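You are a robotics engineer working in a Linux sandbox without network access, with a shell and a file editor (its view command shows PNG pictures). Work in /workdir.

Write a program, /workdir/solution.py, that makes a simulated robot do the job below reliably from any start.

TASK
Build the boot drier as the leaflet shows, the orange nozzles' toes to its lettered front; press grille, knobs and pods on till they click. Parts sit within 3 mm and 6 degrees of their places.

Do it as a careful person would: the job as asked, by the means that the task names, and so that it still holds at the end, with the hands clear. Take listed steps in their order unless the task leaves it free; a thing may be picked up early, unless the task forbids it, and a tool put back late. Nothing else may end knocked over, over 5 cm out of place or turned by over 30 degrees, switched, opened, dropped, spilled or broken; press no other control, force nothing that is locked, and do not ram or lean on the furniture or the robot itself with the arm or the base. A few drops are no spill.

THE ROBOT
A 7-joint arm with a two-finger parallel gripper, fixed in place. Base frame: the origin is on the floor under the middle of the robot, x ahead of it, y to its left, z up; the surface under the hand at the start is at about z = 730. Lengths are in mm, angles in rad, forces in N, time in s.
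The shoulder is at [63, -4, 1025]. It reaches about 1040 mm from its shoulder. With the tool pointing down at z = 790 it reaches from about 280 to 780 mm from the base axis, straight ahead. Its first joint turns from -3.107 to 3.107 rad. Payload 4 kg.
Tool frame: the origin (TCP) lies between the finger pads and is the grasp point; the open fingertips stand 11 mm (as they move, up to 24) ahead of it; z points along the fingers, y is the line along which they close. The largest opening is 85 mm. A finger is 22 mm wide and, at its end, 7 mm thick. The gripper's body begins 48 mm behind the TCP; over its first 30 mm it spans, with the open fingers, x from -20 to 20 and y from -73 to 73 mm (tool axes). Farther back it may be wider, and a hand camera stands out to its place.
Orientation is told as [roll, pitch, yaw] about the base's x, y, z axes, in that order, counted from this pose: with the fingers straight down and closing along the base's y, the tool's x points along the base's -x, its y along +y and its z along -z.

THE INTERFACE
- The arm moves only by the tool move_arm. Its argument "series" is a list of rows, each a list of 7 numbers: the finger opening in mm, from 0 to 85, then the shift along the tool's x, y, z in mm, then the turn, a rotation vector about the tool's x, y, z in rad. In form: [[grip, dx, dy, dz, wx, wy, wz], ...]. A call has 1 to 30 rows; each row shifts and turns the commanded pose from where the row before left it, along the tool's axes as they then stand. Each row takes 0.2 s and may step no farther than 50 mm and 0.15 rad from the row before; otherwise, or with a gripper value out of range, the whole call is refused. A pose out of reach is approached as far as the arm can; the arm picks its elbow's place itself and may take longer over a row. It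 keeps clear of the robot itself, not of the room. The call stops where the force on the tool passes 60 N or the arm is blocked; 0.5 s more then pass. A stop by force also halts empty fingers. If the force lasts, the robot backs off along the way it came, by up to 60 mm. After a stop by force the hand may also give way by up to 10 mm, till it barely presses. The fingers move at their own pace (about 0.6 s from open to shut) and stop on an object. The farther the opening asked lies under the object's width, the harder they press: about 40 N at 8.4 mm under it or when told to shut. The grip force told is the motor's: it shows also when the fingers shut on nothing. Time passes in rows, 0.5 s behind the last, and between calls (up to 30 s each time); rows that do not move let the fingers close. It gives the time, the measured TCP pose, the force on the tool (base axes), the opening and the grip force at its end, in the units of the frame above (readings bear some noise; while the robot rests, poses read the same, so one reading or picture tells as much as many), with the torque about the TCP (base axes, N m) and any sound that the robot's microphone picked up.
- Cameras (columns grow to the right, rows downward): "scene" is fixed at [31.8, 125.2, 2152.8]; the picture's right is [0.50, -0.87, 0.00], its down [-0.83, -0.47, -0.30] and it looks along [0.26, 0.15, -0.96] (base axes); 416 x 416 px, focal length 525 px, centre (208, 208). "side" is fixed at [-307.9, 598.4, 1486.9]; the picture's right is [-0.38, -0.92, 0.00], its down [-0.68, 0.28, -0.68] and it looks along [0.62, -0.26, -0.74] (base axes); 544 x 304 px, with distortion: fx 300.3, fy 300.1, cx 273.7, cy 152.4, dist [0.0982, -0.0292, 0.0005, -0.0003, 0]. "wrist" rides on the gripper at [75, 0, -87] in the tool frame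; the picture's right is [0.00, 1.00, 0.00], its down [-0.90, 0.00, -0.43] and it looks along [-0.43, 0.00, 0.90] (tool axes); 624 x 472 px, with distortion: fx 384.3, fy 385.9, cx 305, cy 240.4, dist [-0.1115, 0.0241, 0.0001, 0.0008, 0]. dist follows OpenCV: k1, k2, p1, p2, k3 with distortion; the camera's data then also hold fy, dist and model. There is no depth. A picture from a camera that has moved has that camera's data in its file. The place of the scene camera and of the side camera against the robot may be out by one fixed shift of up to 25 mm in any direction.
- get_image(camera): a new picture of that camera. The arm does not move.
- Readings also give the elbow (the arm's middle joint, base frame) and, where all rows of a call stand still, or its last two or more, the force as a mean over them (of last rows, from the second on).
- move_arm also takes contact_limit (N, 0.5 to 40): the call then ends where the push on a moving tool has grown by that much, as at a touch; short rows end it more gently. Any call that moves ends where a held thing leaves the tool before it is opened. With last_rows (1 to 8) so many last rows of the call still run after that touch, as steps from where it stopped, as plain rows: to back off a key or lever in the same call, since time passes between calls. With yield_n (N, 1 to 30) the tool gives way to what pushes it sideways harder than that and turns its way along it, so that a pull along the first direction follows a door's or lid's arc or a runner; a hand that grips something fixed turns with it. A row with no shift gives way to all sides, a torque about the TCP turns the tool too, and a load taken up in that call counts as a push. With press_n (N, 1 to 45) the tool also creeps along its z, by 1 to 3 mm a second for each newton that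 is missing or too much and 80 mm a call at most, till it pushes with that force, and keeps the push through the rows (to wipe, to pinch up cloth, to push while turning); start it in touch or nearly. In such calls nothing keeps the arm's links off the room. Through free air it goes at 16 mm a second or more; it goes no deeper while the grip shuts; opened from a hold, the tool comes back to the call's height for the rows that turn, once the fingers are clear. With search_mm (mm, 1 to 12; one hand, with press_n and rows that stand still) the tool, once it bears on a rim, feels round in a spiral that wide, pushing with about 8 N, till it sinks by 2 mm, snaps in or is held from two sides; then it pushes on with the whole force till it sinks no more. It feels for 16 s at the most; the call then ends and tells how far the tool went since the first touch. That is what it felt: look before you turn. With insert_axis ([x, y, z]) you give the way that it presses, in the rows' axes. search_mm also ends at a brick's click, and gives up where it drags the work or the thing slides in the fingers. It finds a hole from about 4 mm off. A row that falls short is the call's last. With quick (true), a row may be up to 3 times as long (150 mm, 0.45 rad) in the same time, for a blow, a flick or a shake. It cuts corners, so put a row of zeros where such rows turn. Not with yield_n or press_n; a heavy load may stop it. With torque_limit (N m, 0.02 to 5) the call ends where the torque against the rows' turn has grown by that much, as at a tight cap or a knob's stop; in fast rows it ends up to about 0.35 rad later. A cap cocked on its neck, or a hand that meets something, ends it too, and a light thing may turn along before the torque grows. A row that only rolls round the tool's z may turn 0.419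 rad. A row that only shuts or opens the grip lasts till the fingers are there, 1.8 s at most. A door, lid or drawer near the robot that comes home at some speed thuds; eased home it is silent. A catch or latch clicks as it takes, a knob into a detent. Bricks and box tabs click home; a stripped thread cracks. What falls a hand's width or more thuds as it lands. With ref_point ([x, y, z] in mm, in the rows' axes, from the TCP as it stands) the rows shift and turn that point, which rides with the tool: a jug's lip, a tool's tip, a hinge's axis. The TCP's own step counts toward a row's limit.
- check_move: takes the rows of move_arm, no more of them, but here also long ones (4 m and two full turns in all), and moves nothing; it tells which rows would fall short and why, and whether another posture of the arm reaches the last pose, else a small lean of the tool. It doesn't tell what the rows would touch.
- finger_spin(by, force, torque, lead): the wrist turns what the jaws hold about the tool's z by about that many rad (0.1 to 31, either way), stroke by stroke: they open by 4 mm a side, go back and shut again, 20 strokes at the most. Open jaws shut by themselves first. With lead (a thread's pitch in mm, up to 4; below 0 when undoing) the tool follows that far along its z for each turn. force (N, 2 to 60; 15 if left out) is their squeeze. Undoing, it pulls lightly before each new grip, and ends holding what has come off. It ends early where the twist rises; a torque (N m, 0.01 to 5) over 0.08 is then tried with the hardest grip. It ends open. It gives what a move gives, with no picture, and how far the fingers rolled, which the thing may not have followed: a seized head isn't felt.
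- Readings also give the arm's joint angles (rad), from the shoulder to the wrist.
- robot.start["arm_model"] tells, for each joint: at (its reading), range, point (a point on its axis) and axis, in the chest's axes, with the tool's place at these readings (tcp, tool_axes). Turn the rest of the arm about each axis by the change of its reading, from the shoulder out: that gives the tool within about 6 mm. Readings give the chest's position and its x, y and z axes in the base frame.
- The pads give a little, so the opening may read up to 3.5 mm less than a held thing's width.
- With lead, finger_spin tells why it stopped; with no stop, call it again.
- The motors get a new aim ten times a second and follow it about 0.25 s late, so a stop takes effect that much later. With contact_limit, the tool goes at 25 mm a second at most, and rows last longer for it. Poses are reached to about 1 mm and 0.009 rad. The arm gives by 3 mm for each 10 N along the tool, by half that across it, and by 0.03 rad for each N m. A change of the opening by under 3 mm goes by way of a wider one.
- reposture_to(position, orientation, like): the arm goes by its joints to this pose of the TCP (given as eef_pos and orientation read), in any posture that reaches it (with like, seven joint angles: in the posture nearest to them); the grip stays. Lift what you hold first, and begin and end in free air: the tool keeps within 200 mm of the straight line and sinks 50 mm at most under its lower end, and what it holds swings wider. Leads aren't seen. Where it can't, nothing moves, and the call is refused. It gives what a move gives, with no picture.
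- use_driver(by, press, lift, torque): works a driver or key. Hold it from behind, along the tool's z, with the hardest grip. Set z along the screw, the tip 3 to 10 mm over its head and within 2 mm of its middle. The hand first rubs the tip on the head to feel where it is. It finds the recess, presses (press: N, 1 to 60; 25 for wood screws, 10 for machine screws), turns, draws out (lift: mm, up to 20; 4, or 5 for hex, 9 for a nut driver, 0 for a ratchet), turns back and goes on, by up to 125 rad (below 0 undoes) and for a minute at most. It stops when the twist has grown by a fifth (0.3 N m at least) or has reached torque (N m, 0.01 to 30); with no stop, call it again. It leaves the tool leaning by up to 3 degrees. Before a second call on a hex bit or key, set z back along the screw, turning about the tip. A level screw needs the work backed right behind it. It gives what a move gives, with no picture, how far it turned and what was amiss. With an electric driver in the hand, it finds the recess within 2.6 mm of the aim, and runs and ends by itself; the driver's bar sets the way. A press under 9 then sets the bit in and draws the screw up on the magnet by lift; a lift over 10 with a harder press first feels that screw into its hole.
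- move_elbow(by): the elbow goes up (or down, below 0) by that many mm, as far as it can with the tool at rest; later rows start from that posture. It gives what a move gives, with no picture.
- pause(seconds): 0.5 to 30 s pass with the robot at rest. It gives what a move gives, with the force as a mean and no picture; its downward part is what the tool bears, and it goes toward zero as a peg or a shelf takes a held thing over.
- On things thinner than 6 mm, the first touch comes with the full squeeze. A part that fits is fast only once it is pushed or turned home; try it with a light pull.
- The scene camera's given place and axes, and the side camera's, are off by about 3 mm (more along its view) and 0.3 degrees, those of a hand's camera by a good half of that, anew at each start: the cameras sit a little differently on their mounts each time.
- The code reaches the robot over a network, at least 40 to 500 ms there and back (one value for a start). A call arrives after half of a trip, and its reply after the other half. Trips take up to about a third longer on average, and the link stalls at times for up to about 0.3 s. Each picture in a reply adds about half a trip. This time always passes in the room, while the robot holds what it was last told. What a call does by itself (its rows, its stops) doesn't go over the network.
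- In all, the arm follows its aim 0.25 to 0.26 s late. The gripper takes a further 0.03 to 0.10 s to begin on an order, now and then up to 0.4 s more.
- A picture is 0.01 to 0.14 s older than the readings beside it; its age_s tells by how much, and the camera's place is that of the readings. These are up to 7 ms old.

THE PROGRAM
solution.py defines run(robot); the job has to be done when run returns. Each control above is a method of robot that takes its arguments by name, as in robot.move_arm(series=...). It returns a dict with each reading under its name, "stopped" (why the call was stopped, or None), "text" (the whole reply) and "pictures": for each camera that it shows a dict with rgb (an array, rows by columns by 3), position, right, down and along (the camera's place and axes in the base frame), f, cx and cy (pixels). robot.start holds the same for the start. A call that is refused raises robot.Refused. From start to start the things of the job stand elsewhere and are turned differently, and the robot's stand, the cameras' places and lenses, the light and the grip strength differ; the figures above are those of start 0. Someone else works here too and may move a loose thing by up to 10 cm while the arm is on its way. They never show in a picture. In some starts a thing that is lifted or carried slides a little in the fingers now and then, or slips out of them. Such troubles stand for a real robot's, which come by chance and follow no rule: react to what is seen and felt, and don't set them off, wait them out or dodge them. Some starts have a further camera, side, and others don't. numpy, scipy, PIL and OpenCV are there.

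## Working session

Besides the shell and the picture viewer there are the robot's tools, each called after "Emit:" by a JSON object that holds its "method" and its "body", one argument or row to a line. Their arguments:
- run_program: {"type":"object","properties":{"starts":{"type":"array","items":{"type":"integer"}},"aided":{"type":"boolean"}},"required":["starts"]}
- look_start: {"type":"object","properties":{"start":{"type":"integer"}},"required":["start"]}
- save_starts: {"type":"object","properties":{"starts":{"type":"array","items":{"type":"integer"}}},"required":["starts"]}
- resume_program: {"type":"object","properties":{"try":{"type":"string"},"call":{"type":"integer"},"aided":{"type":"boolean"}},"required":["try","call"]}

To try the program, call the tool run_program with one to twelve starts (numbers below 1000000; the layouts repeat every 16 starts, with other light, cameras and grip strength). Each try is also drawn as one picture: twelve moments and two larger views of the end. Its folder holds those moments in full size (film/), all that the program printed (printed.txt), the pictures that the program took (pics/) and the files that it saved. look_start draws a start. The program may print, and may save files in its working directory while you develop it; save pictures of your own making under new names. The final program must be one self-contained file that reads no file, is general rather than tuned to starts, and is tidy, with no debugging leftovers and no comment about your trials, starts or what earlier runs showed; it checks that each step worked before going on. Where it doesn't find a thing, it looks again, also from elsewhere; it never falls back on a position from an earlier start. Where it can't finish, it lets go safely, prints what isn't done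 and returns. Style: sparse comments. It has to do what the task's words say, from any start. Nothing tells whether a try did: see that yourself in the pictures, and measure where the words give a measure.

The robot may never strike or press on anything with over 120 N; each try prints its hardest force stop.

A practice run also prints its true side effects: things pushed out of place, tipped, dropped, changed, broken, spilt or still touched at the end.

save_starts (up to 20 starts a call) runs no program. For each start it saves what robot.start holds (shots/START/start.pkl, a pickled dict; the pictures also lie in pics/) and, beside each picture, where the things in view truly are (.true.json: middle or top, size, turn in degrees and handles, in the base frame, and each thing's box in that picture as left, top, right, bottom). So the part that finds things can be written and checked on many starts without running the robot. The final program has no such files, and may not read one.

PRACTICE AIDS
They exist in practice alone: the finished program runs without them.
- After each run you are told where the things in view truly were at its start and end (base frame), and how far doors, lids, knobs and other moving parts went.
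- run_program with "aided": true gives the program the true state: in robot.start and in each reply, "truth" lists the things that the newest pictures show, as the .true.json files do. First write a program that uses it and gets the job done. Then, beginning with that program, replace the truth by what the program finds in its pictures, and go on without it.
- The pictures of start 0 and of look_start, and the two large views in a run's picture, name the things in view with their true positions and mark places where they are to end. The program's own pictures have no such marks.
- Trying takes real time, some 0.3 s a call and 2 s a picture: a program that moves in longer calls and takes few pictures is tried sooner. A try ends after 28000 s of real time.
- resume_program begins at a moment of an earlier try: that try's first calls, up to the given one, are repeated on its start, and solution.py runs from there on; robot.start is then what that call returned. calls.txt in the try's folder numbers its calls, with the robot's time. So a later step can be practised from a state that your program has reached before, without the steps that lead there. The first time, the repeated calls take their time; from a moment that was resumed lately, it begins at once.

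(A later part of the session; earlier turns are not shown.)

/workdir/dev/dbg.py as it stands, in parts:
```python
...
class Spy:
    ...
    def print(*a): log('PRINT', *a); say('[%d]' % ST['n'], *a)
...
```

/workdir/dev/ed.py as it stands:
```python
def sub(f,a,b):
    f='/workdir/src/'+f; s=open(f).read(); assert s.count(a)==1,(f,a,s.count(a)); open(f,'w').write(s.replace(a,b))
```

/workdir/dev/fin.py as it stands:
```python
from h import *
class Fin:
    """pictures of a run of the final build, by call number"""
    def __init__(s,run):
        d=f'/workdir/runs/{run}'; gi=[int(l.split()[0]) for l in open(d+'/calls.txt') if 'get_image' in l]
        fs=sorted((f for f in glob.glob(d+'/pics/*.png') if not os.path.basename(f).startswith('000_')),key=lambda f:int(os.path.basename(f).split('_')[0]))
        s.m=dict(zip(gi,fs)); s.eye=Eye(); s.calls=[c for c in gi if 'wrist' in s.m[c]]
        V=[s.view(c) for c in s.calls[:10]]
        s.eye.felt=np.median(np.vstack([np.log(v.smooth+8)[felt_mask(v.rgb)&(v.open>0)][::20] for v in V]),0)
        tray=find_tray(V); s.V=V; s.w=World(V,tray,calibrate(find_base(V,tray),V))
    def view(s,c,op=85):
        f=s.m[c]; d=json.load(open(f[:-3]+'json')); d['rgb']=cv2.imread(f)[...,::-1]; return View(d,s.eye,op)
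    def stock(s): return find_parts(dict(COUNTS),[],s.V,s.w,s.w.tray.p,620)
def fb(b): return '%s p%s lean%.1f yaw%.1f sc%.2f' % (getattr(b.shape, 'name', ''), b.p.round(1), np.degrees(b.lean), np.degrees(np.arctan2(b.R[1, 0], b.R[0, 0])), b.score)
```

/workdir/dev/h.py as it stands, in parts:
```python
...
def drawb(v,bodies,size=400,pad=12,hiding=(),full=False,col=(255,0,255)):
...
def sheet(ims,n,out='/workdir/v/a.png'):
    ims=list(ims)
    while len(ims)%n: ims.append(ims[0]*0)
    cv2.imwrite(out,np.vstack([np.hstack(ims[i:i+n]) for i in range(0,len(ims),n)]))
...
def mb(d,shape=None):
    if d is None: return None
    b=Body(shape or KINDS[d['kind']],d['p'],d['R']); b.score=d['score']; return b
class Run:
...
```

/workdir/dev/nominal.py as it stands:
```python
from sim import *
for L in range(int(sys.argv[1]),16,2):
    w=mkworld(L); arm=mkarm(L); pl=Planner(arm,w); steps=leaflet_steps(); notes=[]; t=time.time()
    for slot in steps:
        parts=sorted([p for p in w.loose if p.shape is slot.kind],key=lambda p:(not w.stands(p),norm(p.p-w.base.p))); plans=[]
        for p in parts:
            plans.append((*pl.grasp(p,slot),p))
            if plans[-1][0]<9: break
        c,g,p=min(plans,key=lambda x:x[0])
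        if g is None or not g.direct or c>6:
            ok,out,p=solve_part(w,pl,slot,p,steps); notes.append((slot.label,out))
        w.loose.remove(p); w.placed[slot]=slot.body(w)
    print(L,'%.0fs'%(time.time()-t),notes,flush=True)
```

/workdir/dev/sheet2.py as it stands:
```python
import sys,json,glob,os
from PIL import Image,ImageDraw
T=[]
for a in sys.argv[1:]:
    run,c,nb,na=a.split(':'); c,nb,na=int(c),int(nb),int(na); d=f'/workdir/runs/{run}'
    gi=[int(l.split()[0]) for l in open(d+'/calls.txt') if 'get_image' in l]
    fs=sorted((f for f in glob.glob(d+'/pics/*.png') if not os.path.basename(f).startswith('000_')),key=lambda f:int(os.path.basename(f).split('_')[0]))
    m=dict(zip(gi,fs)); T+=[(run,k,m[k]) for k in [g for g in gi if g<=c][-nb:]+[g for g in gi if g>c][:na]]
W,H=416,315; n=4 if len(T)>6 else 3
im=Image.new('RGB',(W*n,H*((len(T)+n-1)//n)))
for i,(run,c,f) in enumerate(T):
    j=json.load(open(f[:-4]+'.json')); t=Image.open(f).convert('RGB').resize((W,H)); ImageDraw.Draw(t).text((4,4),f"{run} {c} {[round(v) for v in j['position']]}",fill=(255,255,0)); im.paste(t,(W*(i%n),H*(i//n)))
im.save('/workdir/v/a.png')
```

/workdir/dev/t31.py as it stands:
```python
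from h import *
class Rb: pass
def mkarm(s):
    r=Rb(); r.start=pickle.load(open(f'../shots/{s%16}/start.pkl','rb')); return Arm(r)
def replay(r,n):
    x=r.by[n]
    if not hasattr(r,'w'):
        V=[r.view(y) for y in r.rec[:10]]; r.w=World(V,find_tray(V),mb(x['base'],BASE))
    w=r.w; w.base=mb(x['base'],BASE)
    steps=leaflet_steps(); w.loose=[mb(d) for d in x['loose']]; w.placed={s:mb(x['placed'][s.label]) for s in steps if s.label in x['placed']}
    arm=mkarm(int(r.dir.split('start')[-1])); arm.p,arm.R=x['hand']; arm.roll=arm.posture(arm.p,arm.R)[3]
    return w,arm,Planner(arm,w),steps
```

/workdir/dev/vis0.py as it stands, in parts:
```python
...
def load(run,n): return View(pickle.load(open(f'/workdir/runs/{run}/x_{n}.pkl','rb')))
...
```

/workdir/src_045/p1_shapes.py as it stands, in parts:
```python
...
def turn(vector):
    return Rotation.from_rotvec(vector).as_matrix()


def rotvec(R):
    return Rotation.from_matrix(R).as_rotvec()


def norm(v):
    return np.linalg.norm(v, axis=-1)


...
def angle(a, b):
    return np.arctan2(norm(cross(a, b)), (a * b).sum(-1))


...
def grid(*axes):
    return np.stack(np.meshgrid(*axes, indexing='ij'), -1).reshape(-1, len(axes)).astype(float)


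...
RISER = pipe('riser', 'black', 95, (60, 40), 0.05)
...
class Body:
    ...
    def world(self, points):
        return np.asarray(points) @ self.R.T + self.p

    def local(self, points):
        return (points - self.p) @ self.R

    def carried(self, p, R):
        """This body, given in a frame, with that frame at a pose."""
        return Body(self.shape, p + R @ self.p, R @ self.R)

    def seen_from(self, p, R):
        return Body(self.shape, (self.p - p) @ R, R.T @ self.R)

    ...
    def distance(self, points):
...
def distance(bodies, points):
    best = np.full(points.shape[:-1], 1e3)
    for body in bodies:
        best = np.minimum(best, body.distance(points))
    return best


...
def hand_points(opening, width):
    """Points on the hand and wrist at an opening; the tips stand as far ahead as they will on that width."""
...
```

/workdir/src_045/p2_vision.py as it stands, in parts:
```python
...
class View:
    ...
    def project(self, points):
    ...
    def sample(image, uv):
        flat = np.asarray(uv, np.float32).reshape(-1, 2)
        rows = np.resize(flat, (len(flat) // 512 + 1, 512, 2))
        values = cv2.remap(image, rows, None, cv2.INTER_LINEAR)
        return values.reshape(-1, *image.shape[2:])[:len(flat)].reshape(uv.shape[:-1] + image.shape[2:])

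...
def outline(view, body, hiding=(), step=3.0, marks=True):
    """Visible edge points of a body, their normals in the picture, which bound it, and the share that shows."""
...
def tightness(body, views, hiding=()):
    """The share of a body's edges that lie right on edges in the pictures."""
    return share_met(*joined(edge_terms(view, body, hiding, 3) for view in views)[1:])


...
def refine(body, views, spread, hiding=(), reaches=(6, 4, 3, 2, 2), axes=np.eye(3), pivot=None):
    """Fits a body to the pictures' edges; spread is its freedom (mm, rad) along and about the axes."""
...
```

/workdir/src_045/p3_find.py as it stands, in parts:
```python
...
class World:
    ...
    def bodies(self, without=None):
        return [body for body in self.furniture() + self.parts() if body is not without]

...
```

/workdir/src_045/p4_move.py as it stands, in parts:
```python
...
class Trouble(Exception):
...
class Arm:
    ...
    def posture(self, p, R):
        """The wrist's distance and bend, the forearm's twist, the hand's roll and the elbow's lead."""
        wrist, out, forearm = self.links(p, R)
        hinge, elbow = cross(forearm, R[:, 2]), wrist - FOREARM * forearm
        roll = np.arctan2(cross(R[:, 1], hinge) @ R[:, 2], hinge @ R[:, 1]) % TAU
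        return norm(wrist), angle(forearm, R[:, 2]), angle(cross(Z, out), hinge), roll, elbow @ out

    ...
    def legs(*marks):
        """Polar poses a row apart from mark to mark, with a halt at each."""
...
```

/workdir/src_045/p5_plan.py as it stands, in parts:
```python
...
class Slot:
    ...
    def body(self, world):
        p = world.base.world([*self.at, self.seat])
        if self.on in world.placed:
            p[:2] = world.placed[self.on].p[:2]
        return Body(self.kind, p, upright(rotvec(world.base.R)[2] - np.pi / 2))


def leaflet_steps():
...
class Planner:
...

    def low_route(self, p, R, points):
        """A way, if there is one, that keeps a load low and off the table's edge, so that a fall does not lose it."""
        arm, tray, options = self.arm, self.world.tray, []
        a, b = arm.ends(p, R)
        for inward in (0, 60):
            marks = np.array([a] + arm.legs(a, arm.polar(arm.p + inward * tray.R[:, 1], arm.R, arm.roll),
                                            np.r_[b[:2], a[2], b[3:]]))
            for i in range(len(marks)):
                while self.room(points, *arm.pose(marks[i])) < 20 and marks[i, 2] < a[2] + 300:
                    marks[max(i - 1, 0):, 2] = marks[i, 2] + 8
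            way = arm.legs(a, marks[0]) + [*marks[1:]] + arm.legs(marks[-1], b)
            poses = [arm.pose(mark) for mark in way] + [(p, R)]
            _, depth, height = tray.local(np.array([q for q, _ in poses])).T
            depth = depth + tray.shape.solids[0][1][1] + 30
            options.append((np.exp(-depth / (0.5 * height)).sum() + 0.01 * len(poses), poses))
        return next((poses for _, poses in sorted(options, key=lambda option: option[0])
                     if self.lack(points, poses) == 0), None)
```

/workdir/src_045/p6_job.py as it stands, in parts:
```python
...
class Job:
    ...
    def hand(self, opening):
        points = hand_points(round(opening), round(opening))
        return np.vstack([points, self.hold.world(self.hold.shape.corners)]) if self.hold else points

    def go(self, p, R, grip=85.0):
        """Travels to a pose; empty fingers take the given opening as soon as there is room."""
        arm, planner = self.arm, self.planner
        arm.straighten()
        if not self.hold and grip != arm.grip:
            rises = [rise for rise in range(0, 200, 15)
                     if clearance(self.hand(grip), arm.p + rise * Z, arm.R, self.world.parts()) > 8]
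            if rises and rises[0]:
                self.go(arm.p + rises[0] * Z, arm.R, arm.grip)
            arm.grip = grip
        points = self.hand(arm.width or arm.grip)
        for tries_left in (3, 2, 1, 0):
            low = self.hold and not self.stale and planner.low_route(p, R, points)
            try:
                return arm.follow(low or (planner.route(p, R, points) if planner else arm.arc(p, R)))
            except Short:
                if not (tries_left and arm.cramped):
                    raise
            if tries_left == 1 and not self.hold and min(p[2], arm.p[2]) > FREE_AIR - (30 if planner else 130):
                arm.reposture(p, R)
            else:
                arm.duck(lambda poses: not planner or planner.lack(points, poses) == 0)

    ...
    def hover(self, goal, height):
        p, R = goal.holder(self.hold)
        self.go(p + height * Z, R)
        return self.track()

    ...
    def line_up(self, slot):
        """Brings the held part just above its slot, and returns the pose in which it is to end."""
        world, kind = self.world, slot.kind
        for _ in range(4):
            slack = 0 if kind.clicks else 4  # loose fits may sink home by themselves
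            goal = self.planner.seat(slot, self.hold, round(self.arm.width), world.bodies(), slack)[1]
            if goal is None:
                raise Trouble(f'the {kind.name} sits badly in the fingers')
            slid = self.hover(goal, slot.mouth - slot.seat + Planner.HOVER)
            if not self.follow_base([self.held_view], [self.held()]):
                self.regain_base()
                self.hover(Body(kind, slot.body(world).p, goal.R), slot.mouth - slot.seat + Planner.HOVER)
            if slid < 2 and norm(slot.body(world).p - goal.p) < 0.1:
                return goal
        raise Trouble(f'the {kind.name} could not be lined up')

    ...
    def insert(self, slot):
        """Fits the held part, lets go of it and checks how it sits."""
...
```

```bash
cd /workdir && cat dev/h.py; grep -n "^RISER\|^EXTENSION\|^CONE\|^CUP\|^POD\|^BOOT\|^FILTER\|^GRILLE\|_KNOB" -A2 src/p1_shapes.py | cut -c1-170; grep -n "track d" runs/0{14,15,24,34,46}_*/log.txt | awk -F'sc' '$NF<0.58' | cut -c1-150
```

```text
import glob, pickle, time, sys, json
src=''.join(open(f).read() for f in sorted(glob.glob('/workdir/src/p[0-9]*.py')))
import os
if open('/workdir/dev/sol.py').read()!=src: open(f'/workdir/dev/sol{os.getpid()}.tmp','w').write(src); os.replace(f'/workdir/dev/sol{os.getpid()}.tmp','/workdir/dev/sol.py')
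sys.path.insert(0,'/workdir/dev')
from sol import *
from data import *
COUNTS={BLUE_KNOB:1,RED_KNOB:1,FILTER:1,POD:2,GRILLE:1,RISER:4,CUP:4,EXTENSION:2,CONE:2,BOOT:2}
np.set_printoptions(precision=2,suppress=True,linewidth=170)
def mkviews(ds,eye=None,op=85):
    eye=eye or Eye(); V=[View(d,eye,op) for d in ds]
    if eye.felt is None: eye.felt=np.median(np.vstack([np.log(v.smooth+8)[felt_mask(v.rgb)&(v.open>0)][::20] for v in V]),0)
    return V
def ld(run,n): return pickle.load(open(f'/workdir/runs/{run}/x_{n}.pkl','rb'))
def drawb(v,bodies,size=400,pad=12,hiding=(),full=False,col=(255,0,255)):
    ps=[v.project(outline(v,b,hiding,2.5)[0]) for b in bodies]; p=np.vstack(ps)
    im=np.clip(v.rgb[...,::-1],0,255).astype(np.uint8).copy()
    if full:
        for q in p: cv2.circle(im,tuple(np.round(q).astype(int)),0,col,-1)
        im[(v.open==0)&(cv2.dilate(v.open,np.ones((3,3)))>0)]=(0,255,255)
        return im[::-1,::-1].copy()
    if len(p)==0: return np.zeros((size,size,3),np.uint8)
    c=(p.max(0)+p.min(0))/2; h=(p.max(0)-p.min(0)).max()/2+pad; k=size/2/h
    im=cv2.warpAffine(im,np.array([[-k,0,size/2+k*c[0]],[0,-k,size/2+k*c[1]]]),(size,size),flags=cv2.INTER_CUBIC)
    for q in size/2-(p-c)*k: cv2.circle(im,tuple(np.round(q).astype(int)),1 if size>300 else 0,col,-1)
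    return im
def sheet(ims,n,out='/workdir/v/a.png'):
    ims=list(ims)
    while len(ims)%n: ims.append(ims[0]*0)
    cv2.imwrite(out,np.vstack([np.hstack(ims[i:i+n]) for i in range(0,len(ims),n)]))
def label(im,t): cv2.putText(im,t,(2,12),0,0.42,(0,0,0),3); cv2.putText(im,t,(2,12),0,0.42,(255,255,255),1); return im
KINDS={k.name:k for k in COUNTS}
def mb(d,shape=None):
    if d is None: return None
    b=Body(shape or KINDS[d['kind']],d['p'],d['R']); b.score=d['score']; return b
class Run:
    def __init__(s,name):
        s.dir=glob.glob(f'/workdir/runs/*{name}')[0]; s.rec=pickle.load(open(s.dir+'/rec.pkl','rb')); s.eye=Eye(); s.eye.felt=s.rec[-1]['felt']; s.eye.error=s.rec[-1]['error'].copy()
        s.by={r['n']:r for r in s.rec}
        fs=sorted(glob.glob(s.dir+'/pics/*_wrist.png'),key=lambda f:int(f.split('/')[-1].split('_')[0]))[-len(s.rec):]
        for r,f in zip(s.rec,fs): r['file']=f
    def view(s,r):
        if not isinstance(r,dict): r=s.by[r]
        d=json.load(open(r['file'][:-3]+'json')); d['rgb']=cv2.imread(r['file'])[...,::-1]
        v=View(d,s.eye,r['opening']); v.n=r['n']; v.rec=r; assert norm(v.hand[0]-r['hand'][0])<0.3; return v
    def tag(s,t): return [r for r in s.rec if t in r['tag']]
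120:BLUE_KNOB, RED_KNOB = knob('blue knob', 'blue'), knob('red knob', 'red')
121:FILTER = Kind('filter', 'yellow', [lathe((17.4, 0), (18.2, 1), (18.2, 17), (17.4, 18))], [cylinder(18.2, 0, 18)],
122-              [(ring(17.7, 17.7), 1), (ring(17.7, 0.3), -1)], [(15, 36, 4), (9, 36, 4)])
123:POD = Kind('pod', 'purple', [lathe((10, 0), (11, 1), (11, 31), (10, 32))], [cylinder(11, 0, 32)],
124-           [(ring(10.4, 31.3), 1), (ring(10.4, 0.7), -1)], [(22, 22, 5), (10, 22, 5)], clicks=True,
125-           rings=(32, [2.4, 5.9], [4.2, 8.2]))
126:GRILLE = Kind('grille', 'pale', [lathe((26, 0), (26, 21), (25, 22))], [cylinder(26, 0, 22)],
127-              [(ring(25.8, 21), 1), (ring(26, 0), -1)], [(13, 52, 7), (7, 52, 7)], clicks=True,
128-              rings=(22, [5, 10, 15, 20], [7.5, 12.5, 17.5, 22.5]))
129:RISER = pipe('riser', 'black', 95, (60, 40), 0.05)
130:EXTENSION = pipe('extension', 'grey', 75, (42,), 0.1)
131:CUP = Kind('cup', 'sky', [lathe((29, 0), (29, 16))], [cylinder(29, 0, 16)],
132-           [(ring(29, 16), 1), (ring(26.1, 16), 1), (ring(18, 3), 1, ring(26.1, 16)), (ring(29, 0), -1),
133-            (ring(18, 0), -1)], [(12, 58, 6), (4, 58, 6)])
134:CONE = Kind('cone', 'pale', [lathe((19.5, 0), (19.5, 25)), lathe((18.4, 25), (10, 76), (7.3, 79), (3, 82))],
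135-            [cylinder(19.5, 0, 25), cylinder(18.4, 25, 45), cylinder(15, 45, 65), cylinder(12, 65, 82)],
136-            [], [(20, 39, 6), (10, 39, 6)], droop=0.175)
137:BOOT = Kind('boot', 'orange', [lathe((19.5, 0), (19.5, 25)), lathe((17.1, 25), (17.1, 48)), boot_head()],
138-            [cylinder(19.5, 0, 25), cylinder(17.1, 25, 45), box(-32, 26, -14, 14, 38, 47, 13),
139-             box(-35, 34, -20, 20, 47, 66, 19), box(10, 60, -17, 17, 48, 66, 16)],
runs/014_start35/log.txt:25:89 145s  track d [ 0. -0. -0.] rot [-0. -0. -0.] sc0.52
runs/014_start37/log.txt:10:121 208s  track d [ 0. -0.  0.] rot [ 0. -0. -0.] sc0.57
runs/015_start43/log.txt:16:67 105s  track d [ 0.  0. -0.] rot [ 0. -0.  0.] sc0.51
runs/015_start45/log.txt:44:159 262s  track d [-1.07 -0.03 -2.12] rot [-0.   1.5  0. ] sc0.37
runs/024_start101/log.txt:9:57 112s  track d [0. 0. 0.] rot [ 0. -0.  0.] sc0.56
runs/024_start102/log.txt:30:122 237s  track d [-0.  0. -0.] rot [-0.  0. -0.] sc0.54
runs/024_start104/log.txt:48:180 333s  track d [-0.  0.  0.] rot [ 0.  0. -0.] sc0.57
runs/024_start105/log.txt:7:45 70s  track d [ 0. -0. -0.] rot [-0. -0.  0.] sc0.32
runs/024_start105/log.txt:25:82 115s  track d [-0. -0.  0.] rot [-0.  0.  0.] sc0.40
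runs/034_start61/log.txt:50:162 300s  track d [ -9.76  -0.21 -11.2 ] rot [-0.  -8.8 -0. ] sc0.46
runs/034_start67/log.txt:28:90 144s  track d [ 0. -0.  0.] rot [-0.  0. -0.] sc0.53
runs/034_start69/log.txt:9:56 111s  track d [ 0. -0. -0.] rot [-0. -0.  0.] sc0.55
runs/046_start80/log.txt:106:274 446s  track d [-14.17   0.1    9.1 ] rot [ -0.  -13.6  -0. ] sc0.51
```

```bash
cd /workdir && python dev/sheet2.py 036_start80:205:6:0; sed -n 184,206p runs/036_start80/calls.txt | tr '\n' ';'
```

```text
184 297.6 s move_arm;185 299.3 s move_arm;186 300.7 s move_arm;187 301.8 s pause;188 301.9 s get_image;189 305.3 s move_arm;190 306.4 s pause;191 306.5 s get_image;192 307.6 s move_arm;193 310.4 s move_arm;194 311.4 s move_arm;195 312.4 s move_arm;196 313.7 s move_arm;197 314.8 s pause;198 314.9 s get_image;199 317.0 s move_arm;200 321.7 s move_arm;201 322.8 s pause;202 322.9 s get_image;203 326.4 s move_arm;204 327.5 s pause;205 327.6 s get_image;206 329.3 s move_arm;
```

View /workdir/v/a.png

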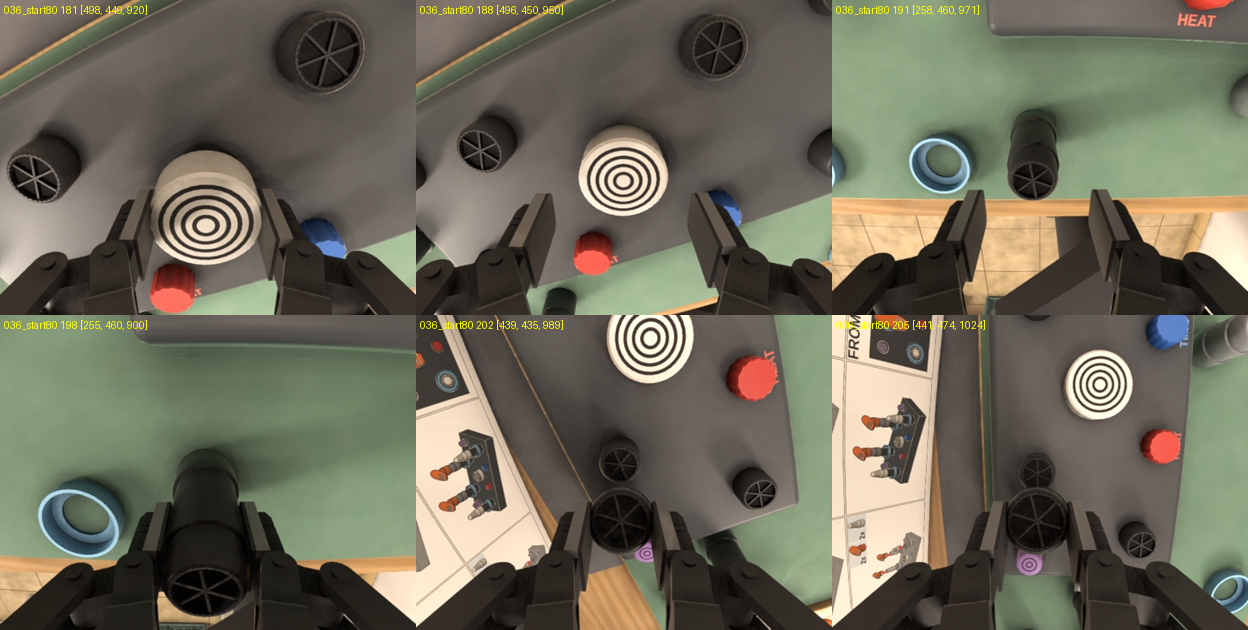

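```bash
cd /workdir && sed -n 1,40p dev/sim.py | cut -c1-200; sed -n 140,245p src/p1_shapes.py | cut -c1-150 | grep -n "BASE\b\|STUD\|FRONT\|REAR\|def tray\|TRAY" ; grep -n "class World" -A62 src/p3_find.py
```

```text
from t31 import *
WS=pickle.load(open('/workdir/dev/worlds.pkl','rb'))
def mkworld(L):
    d=WS[L]; w=World.__new__(World); w.base=Body(BASE,*d['base']); w.placed={}; w.ghosts=[]
    for k in ('tray','table','leaflet'): setattr(w,k,Body(Shape([],d[k][0]),d[k][1],d[k][2]))
    w.loose=[]
    for n,p,R,sc in d['parts']: b=Body(KINDS[n],p,R); b.score=sc; w.loose.append(b)
    return w
LEAN={CONE:100,EXTENSION:96,RISER:93}
@functools.lru_cache(None)
def dense(k):
    P=np.vstack(k.pieces); E=[np.vstack([p[i:i+48]*(1-t)+p[i+48:i+96]*t for i in range(0,len(p)-48,48) for t in (.2,.4,.6,.8)])[::2] for p in k.pieces]; return np.vstack([P]+E)
def pts(b): return b.world(dense(b.shape))
def settle(w,kind,mid,R,others,z0=None):
    b=Body(kind,[0,0,0],R); b.p=np.r_[mid[:2],0]-b.middle*[1,1,0]
    b.p[2]=(w.floor(b.middle) if z0 is None else z0)-pts(b)[:,2].min()
    d=distance(others,pts(b)+0.6*Z).min()
    return b if d>0 and w.on_table(b.middle[:2]) and min(b.distance(o.world([s[0] for s in o.shape.solids])).min() for o in others)>0 else None
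def restR(kind,yaw,mode,rng):
    if mode=='up': return upright(yaw)
    if mode=='flip': return upright(yaw)@turn(X*np.pi)
    if kind is BOOT: return upright(yaw)@turn(X*rng.choice([-1,1])*rng.choice([np.pi/2,np.pi/2,2.78]))
    return upright(yaw)@turn(Y*np.radians(LEAN.get(kind,90)))
def scenario(seed):
    rng=np.random.default_rng(seed); L=seed%16; w=mkworld(L); steps=leaflet_steps(); k=rng.integers(20)
    for s in steps[:k+1]:
        part=min((p for p in w.loose if p.shape is s.kind),key=lambda p:(not w.stands(p),norm(p.p-w.base.p))); w.loose.remove(part)
        if s is not steps[k]: w.placed[s]=s.body(w)
    slot=steps[k]; kind=slot.kind; others=w.bodies()
    mode=rng.choice(['lie','flip'],p=[0.15,0.85] if kind in(CUP,GRILLE) else [0.7,0.3] if kind in (BLUE_KNOB,RED_KNOB) else [0.9,0.1] if kind is POD else [1,0])
    while True:
        t=rng.uniform(0.2,1); mid=part.p*(1-t)+slot.body(w).p*t+np.r_[rng.normal(0,45,2),0]; yaw=rng.uniform(0,TAU)
        b=settle(w,kind,mid,restR(kind,yaw,mode,rng),others)
        if b is not None: break
    if mode=='lie' and kind is not BOOT and kind is not CONE:
        way=upright(yaw)@Y; z0=w.floor(b.middle)
        for d in np.arange(0,rng.uniform(0,120),1.0):
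            if w.floor(mid+way*d)!=z0: break
            c=settle(w,kind,mid+way*d,b.R,others)
            if c is None:
4:FRONT, REAR = [(-135, -45), (135, -45)], [(-70, 48), (70, 48)]
6:BASE_HEIGHT, TRAY_HEIGHT, TABLE_Z = 55, 12, 730
8:STUDS = ([(15.2, 19, 13.3, 12, at) for at in FRONT + REAR] + [(15.6, 10.8, 14.4, 11.3, at) for at in SOCKETS]
10:BASE = Shape([lathe((r, -0.6), (r, h + 1.5 * (top - r)), (top, h), at=at) for r, h, top, _, at in STUDS],
12:             + [cylinder(r, 0, h + 0.8, at) for r, h, _, _, at in STUDS],
13:             [(ring(bore, h, at), 1) for _, h, _, bore, at in STUDS])
115:class World:
116-    def __init__(self, views, tray, base):
117-        self.tray, self.base = Body(tray.shape, [*tray.p[:2], base.p[2] - BASE_HEIGHT], tray.R), base
118-        self.table, self.leaflet = find_table(views, self.tray), find_leaflet(views, self.tray)
119-        self.loose, self.placed, self.ghosts = [], {}, []
120-
121-    def move_base(self, base):
122-        for slot, part in self.placed.items():
123-            self.placed[slot] = part.seen_from(self.base.p, self.base.R).carried(base.p, base.R)
124-        self.base = base
125-
126-    def furniture(self):
127-        return [body for body in (self.table, self.tray, self.base, self.leaflet) if body]
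128-
129-    def parts(self):
130-        return self.loose + list(self.placed.values())
131-
132-    def bodies(self, without=None):
133-        return [body for body in self.furniture() + self.parts() if body is not without]
134-
135-    def screens(self, body):
136-        """The bodies that may hide this one."""
137-        near = [b for b in self.parts() if b is not body and norm(b.p - body.p) < 190]
138-        return near + [b for b in (self.base, self.tray, self.leaflet) if b and b.distance(body.p) < 120]
139-
140-    def floor(self, xy):
141-        """Height of the surface that a thing at these places rests on."""
142-        points = np.concatenate([xy[..., :2], np.zeros(xy.shape[:-1] + (1,))], -1)
143-        z = np.full(xy.shape[:-1], self.table.p[2])
144-        for body in (self.tray, self.base):
145-            points[..., 2] = body.p[2]
146-            inside = (np.abs(body.local(points)[..., :2]) < body.shape.solids[0][1][:2]).all(-1)
147-            z = np.where(inside, body.p[2], z)
148-        return z
149-
150-    def on_table(self, xy):
151-        points = np.concatenate([xy, np.full(xy.shape[:-1] + (1,), self.table.p[2])], -1)
152-        middle, half, _ = self.table.shape.solids[0]
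153-        inside = (np.abs(self.table.local(points) - middle)[..., :2] < half[:2]).all(-1)
154-        if self.leaflet:
155-            x, _, z = np.moveaxis(self.leaflet.local(points + 20 * Z), -1, 0)
156-            inside &= (np.abs(x) > 214) | (z > 2)
157-        return inside
158-
159-    def stands(self, part):
160-        return part.lean < 0.01 and abs(part.p[2] - self.floor(part.p)) < 3
161-
162-    def on_base(self, part):
163-        return self.floor(part.middle) == self.base.p[2] < part.middle[2]
164-
165-    def doubts(self, part):
166-        """Whether a part was seen poorly, has fallen, or stands so near an edge that it may lean."""
167-        around = self.floor(part.world(ring(part.shape.radius + 9, 0)))
168-        return part.score < SURE or not self.stands(part) or np.ptp(around) > 0
169-
170-    def belied_by(self, view, hiding):
171-        """Whether a view shows an empty place where a loose part was clearly seen."""
172-        near = [part for part in self.loose if part.score > SURE and norm(part.p - view.given) < 380]
173-        matches = (match(part, [view], self.screens(part) + hiding, margin=3) for part in near)
174-        return any(seen > 0.7 and score[0] < 0.2 for score, seen in matches)
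175-
176-
177-def resting_turns(kind, fallen):
```

```bash
cd /workdir && sed -n '/^class FakeArm/,/^def /p' dev/sim.py | head -30; grep -n "Arm" dev/sim.py dev/nominal.py dev/carry1.py | cut -c1-220 | head; cat > dev/t80.py <<'EOF'
from fin import *
F=Fin('036_start80'); w=F.w; F.stock(); steps=leaflet_steps()
for s in steps[:6]:
    w.loose.remove(next(p for p in w.loose if p.shape is s.kind)); w.placed[s]=s.body(w)
v0,v1=F.view(198,34),F.view(202,34)
part=min((p for p in w.loose if p.shape is RISER),key=lambda p:norm((p.p-v0.hand[0])[:2])); w.loose.remove(part)
hold=part.seen_from(*v0.hand); print(fb(part),hold.p,np.degrees(angle(hold.R[:,2],-Z)))
arm=Arm.__new__(Arm); arm.shoulder=np.array([63,-4,1025.]); 
import glob
st=pickle.load(open('/workdir/shots/80/start.pkl','rb')) if os.path.exists('/workdir/shots/80/start.pkl') else None
arm.p,arm.R=v0.hand[0]+30*Z,v0.hand[1]; arm.roll=arm.posture(arm.p,arm.R)[3]
pl=Planner(arm,w); pts=np.vstack([hand_points(34,34),hold.world(RISER.corners)])
way=pl.low_route(*v1.hand,pts)
print('base',w.base.p, 'goal', v1.hand[0])
for p,R in way:
    b=hold.carried(p,R); c=b.world(RISER.corners); d=[(distance([o],c).min(),getattr(o.shape,'name','furn')) for o in w.bodies()]
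    print(p.round(), 'foot',w.base.local(b.p).round(), 'x-axis',R[:,0].round(1), min(d))
EOF
cd dev && python t80.py
```

```text
riser p[202.3 406.7 742. ] lean0.0 yaw-0.0 sc0.88 [-0.16  0.82 71.03] 0.31351726087373
base [428.54 419.64 797.02] goal [410.86 504.14 902.34]
[213. 415. 843.] foot [-149. -156.  -25.] x-axis [0.8 0.6 0. ] (np.float64(29.991218340606565), 'furn')
[224. 423. 875.] foot [-147. -142.    7.] x-axis [0.9 0.5 0. ] (np.float64(33.300731325835876), 'furn')
[236. 431. 891.] foot [-144. -129.   23.] x-axis [0.9 0.4 0. ] (np.float64(29.90762118604027), 'furn')
[247. 439. 891.] foot [-141. -115.   23.] x-axis [1.  0.3 0. ] (np.float64(23.7578563916381), 'furn')
[259. 446. 907.] foot [-138. -101.   39.] x-axis [1.  0.2 0. ] (np.float64(29.492942754727835), 'furn')
[272. 453. 915.] foot [-134.  -88.   47.] x-axis [1.  0.1 0. ] (np.float64(28.363322059563078), 'furn')
[285. 459. 915.] foot [-129.  -74.   47.] x-axis [ 1.  -0.1  0. ] (np.float64(27.1928675722135), 'furn')
[298. 466. 915.] foot [-125.  -60.   47.] x-axis [ 1.  -0.2  0. ] (np.float64(27.166079072707646), 'furn')
[311. 472. 915.] foot [-120.  -47.   47.] x-axis [ 1.  -0.3  0. ] (np.float64(27.15623718366877), 'furn')
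[324. 477. 915.] foot [-114.  -33.   47.] x-axis [ 0.9 -0.4  0. ] (np.float64(27.148927663884386), 'furn')
[338. 483. 915.] foot [-108.  -20.   47.] x-axis [ 0.8 -0.5  0. ] (np.float64(27.36129640232003), 'furn')
[352. 488. 915.] foot [-102.   -6.   47.] x-axis [ 0.8 -0.6  0. ] (np.float64(31.683259168610324), 'furn')
[367. 492. 915.] foot [-95.   7.  47.] x-axis [ 0.7 -0.7  0. ] (np.float64(30.73301839840496), 'furn')
[381. 497. 915.] foot [-88.  21.  47.] x-axis [ 0.6 -0.8  0. ] (np.float64(27.27949110865385), 'furn')
[396. 501. 915.] foot [-80.  34.  47.] x-axis [ 0.5 -0.9  0. ] (np.float64(27.274389181981597), 'furn')
[411. 504. 915.] foot [-72.  47.  47.] x-axis [ 0.4 -0.9  0. ] (np.float64(27.350937592743787), 'furn')
[411. 504. 915.] foot [-72.  47.  47.] x-axis [ 0.4 -0.9  0. ] (np.float64(27.350937592743787), 'furn')
[411. 504. 902.] foot [-72.  47.  34.] x-axis [ 0.4 -0.9  0. ] (np.float64(14.719349162938267), 'furn')
[411. 504. 902.] foot [-72.  47.  34.] x-axis [ 0.4 -0.9  0. ] (np.float64(14.719349162938267), 'furn')
[411. 504. 902.] foot [-72.  47.  34.] x-axis [ 0.4 -0.9  0. ] (np.float64(14.719349162964129), 'furn')
```

```bash
cd /workdir && grep -n "^def pipe" -A12 src/p1_shapes.py | cut -c1-160; cat > dev/t81.py <<'EOF'
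from fin import *
def wide(hold, view):
    p, R = view.hand; pivot = p + R[:, 2] * 12
    slides = grid(np.arange(-10, 10.1, 1), [0], np.arange(-28, 28.1, 2)) @ R.T
    tried = []
    for swing, tilt in grid(np.arange(-0.9, 0.91, 0.075), np.arange(-0.2, 0.21, 0.1)):
        b = hold.carried(p, R).seen_from(pivot, R).carried(pivot, R @ turn([tilt, swing, 0]))
        points, normals, _, _ = outline(view, b, (), 5.0)
        uv = view.project(points + slides[:, None])
        step = norm(view.sample(view.smooth, uv + 1.5*normals) - view.sample(view.smooth, uv - 1.5*normals))
        score = (step / (step + 15)).mean(1)
        b.p, b.score = b.p + slides[score.argmax()], score.max(); tried.append(b)
    fits = [refine(b, [view], [3, 0.6, 3, 0.05, 0.05, 0.006], (), (5, 3, 2, 1.5), R, pivot) for b in sorted(tried, key=lambda b: -b.score)[:12]]
    for f in fits: f.score = tightness(f, [view])
    return sorted(fits, key=lambda b: -b.score)
if __name__=='__main__':
    F=Fin('036_start80'); w=F.w; F.stock()
    v0,v1=F.view(198,34),F.view(202,34)
    part=min((p for p in w.loose if p.shape is RISER),key=lambda p:norm((p.p-v0.hand[0])[:2]))
    r=Run('046_start80'); cases=[(part.seen_from(*v0.hand),v0,v1),(mb(r.by[274]['hold']),r.view(270),r.view(274))]
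    ims=[]
    for hold,a,b in cases:
        print('before', hold.p, tightness(hold.carried(*a.hand),[a]), 'unchanged', tightness(hold.carried(*b.hand),[b]))
        t=time.time(); fits=wide(hold,b); print(time.time()-t)
        for f in fits[:5]:
            h=f.seen_from(*b.hand); print(h.p,'top',h.world([0,0,95]),np.degrees(rotvec(h.R@hold.R.T)),f.score, 'pads at', h.local(np.array([0,0,12.])))
        ims+=[drawb(b,[f]) for f in fits[:3]]
    sheet(ims,3)
EOF
cd dev && python t81.py
```

```text
96:def pipe(name, colour, height, sites, droop):
97-    neck = height - 20
98-    return Kind(name, colour,
99-                [lathe((19.5, 0), (19.5, 25)), lathe((17.3, 25), (17.3, neck)),
100-                 lathe((15.4, neck), (15.4, height - 1.5), (14, height))],
101-                [cylinder(19.5, 0, 25), cylinder(17.3, 25, neck), cylinder(15.4, neck, height)],
102-                [(ring(12, height), 1), (ring(16, 0), -1)],
103-                [(site, 34.6, 12) for site in sites] + [(11, 39, 8), (height - 8, 30.8, 6)], droop=droop)
104-
105-
106-def knob(name, colour):
107-    return Kind(name, colour, [lathe((13.8, 0), (13.8, 17), (12.8, 18))], [cylinder(14, 0, 18)],
108-                [(ring(13, 18), 1), (ring(14, 0), -1)], [(12, 28, 7), (6, 28, 7)], clicks=True,
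before [-0.16  0.82 71.03] 0.6671571354342289 unchanged 0.2484355405701103
0.937746524810791
[-46.88   1.47  73.92] top [12.34 -0.03 -0.34] [ -0.75 -38.45   0.25] 0.7206008923707253 pads at [-1.55 -1.22 77.66]
[-34.89   2.26  95.28] top [ 6.44 -0.3   9.78] [ -1.36 -25.67   0.29] 0.6944992057466861 pads at [-3.27 -3.57 90.19]
[-41.57   1.52  78.41] top [11.94 -0.01 -0.07] [ -0.74 -34.16   0.21] 0.6727012773025649 pads at [-2.34 -2.   78.3 ]
[-28.28   2.39  72.71] top [20.27 -0.45 -8.9 ] [ -1.61 -30.62   0.42] 0.6572446967233231 pads at [-4.98 -4.55 66.68]
[-44.63   1.71  59.38] top [21.01 -0.37 -9.26] [ -1.25 -43.59   0.47] 0.6481943384542256 pads at [-0.54 -0.15 65.11]
before [-14.91   0.    69.63] 0.6917880902669212 unchanged 0.2214705281644886
0.9394559860229492
[-37.44  -0.36  84.63] top [13.33  0.4   4.34] [  0.56 -17.41  -0.07] 0.6600213921430427 pads at [ 7.17 -0.36 81.4 ]
[-43.05  -0.45  80.79] top [13.46  0.33  4.43] [  0.59 -21.61  -0.09] 0.6533845557311468 pads at [ 6.31 -0.28 80.9 ]
[-35.93  -0.    91.05] top [9.76 0.38 7.76] [  0.28 -13.85  -0.01] 0.6243679197231784 pads at [ 6.51 -0.4  86.59]
[-16.13  -0.18  81.14] top [21.92  0.15 -5.91] [ 0.24 -8.72 -0.01] 0.5691948843868974 pads at [12.91 -0.15 69.81]
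[-46.57  -5.62  83.03] top [10.98  2.62  7.9 ] [  5.58 -22.43   0.05] 0.5649962854988528 pads at [ 6.13 -2.04 84.88]
```

View /workdir/v/a.png

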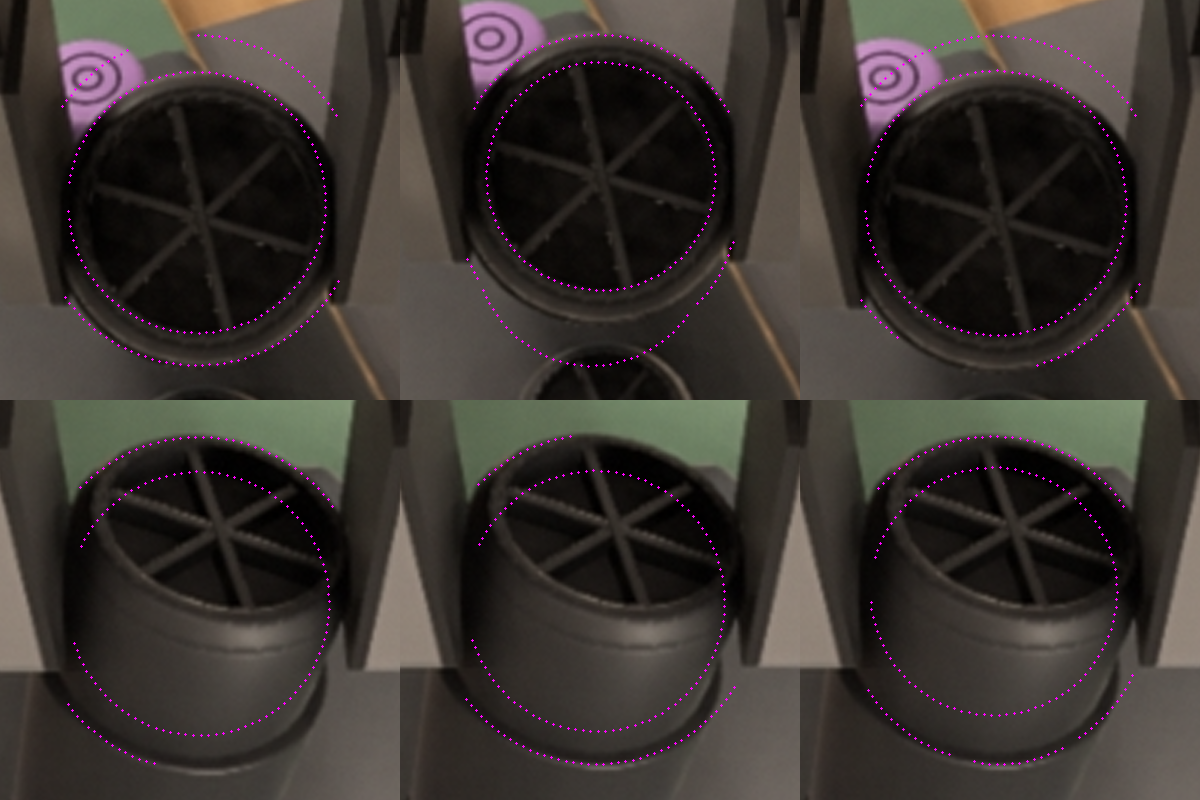

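```bash
cd /workdir && python - <<'EOF'
import sys; sys.path.insert(0,'dev')
from ed import sub
sub('p5_plan.py', """    def low_route(self, p, R, points):
        \"\"\"A way, if there is one, that keeps a load low and off the table's edge, so that a fall does not lose it.\"\"\"
""", """    def low_route(self, p, R, points, sag):
        \"\"\"A way, if there is one, low and off the table's edge, so that a load may sag, or fall and not be lost.\"\"\"
""")
sub('p5_plan.py', """            way = arm.legs(a, marks[0])""", """            marks[:, 2] += sag
            way = arm.legs(a, marks[0])""")
sub('p6_job.py', "planner.low_route(p, R, points)", "planner.low_route(p, R, points, 0.15 * self.hold.shape.height)")
sub('p6_job.py', """            slid = self.hover(goal, slot.mouth - slot.seat + Planner.HOVER)
""", """            slid = self.hover(goal, slot.mouth - slot.seat + Planner.HOVER)
            if slid > 6 and self.hold.score < 0.6:
                raise Trouble(f'the {kind.name} has shifted in the fingers, and it is unclear how')
""")
EOF
sed -n 520,600p runs/036_start78/calls.txt | awk '{printf "%s %s %s; ", $1,$2,$4}'; python dev/sheet2.py 036_start78:567:4:4
```

```text
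520 799.7 move_arm; 521 800.8 move_arm; 522 801.9 pause; 523 802.0 get_image; 524 803.2 pause; 525 805.6 move_arm; 526 806.7 pause; 527 806.8 get_image; 528 809.0 move_arm; 529 810.1 pause; 530 810.2 get_image; 531 812.4 move_arm; 532 813.5 pause; 533 813.6 get_image; 534 815.9 move_arm; 535 816.9 pause; 536 817.0 get_image; 537 819.3 move_arm; 538 820.4 pause; 539 820.5 get_image; 540 827.0 move_arm; 541 828.0 pause; 542 828.1 get_image; 543 830.4 move_arm; 544 831.5 pause; 545 831.5 get_image; 546 833.8 move_arm; 547 834.9 pause; 548 835.0 get_image; 549 837.2 move_arm; 550 838.3 pause; 551 838.4 get_image; 552 840.7 move_arm; 553 841.8 pause; 554 841.9 get_image; 555 852.3 move_arm; 556 853.4 pause; 557 853.5 get_image; 558 854.6 move_arm; 559 860.0 move_arm; 560 861.0 move_arm; 561 862.0 move_arm; 562 863.2 move_arm; 563 864.3 pause; 564 864.4 get_image; 565 866.5 move_arm; 566 869.8 move_elbow; 567 872.6 pause; 568 874.6 move_arm; 569 875.6 pause; 570 875.7 get_image; 571 879.4 pause; 572 881.4 move_arm; 573 882.5 pause; 574 882.6 get_image; 575 886.5 pause; 576 888.5 move_arm; 577 889.5 pause; 578 889.6 get_image; 579 898.7 move_arm; 580 905.3 move_arm; 581 906.4 pause; 582 906.5 get_image; 583 908.3 move_arm; 584 909.7 move_arm; 585 910.9 move_arm; 586 912.5 move_arm; 587 914.1 move_elbow; 588 921.0 move_arm; 589 924.6 move_arm; 590 925.7 pause; 591 925.8 get_image; 592 928.1 move_arm; 593 929.2 pause; 594 929.3 get_image; 595 931.5 move_arm; 596 932.6 pause; 597 932.7 get_image; 598 935.0 move_arm; 599 936.0 pause; 600 936.1 get_image; 
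```

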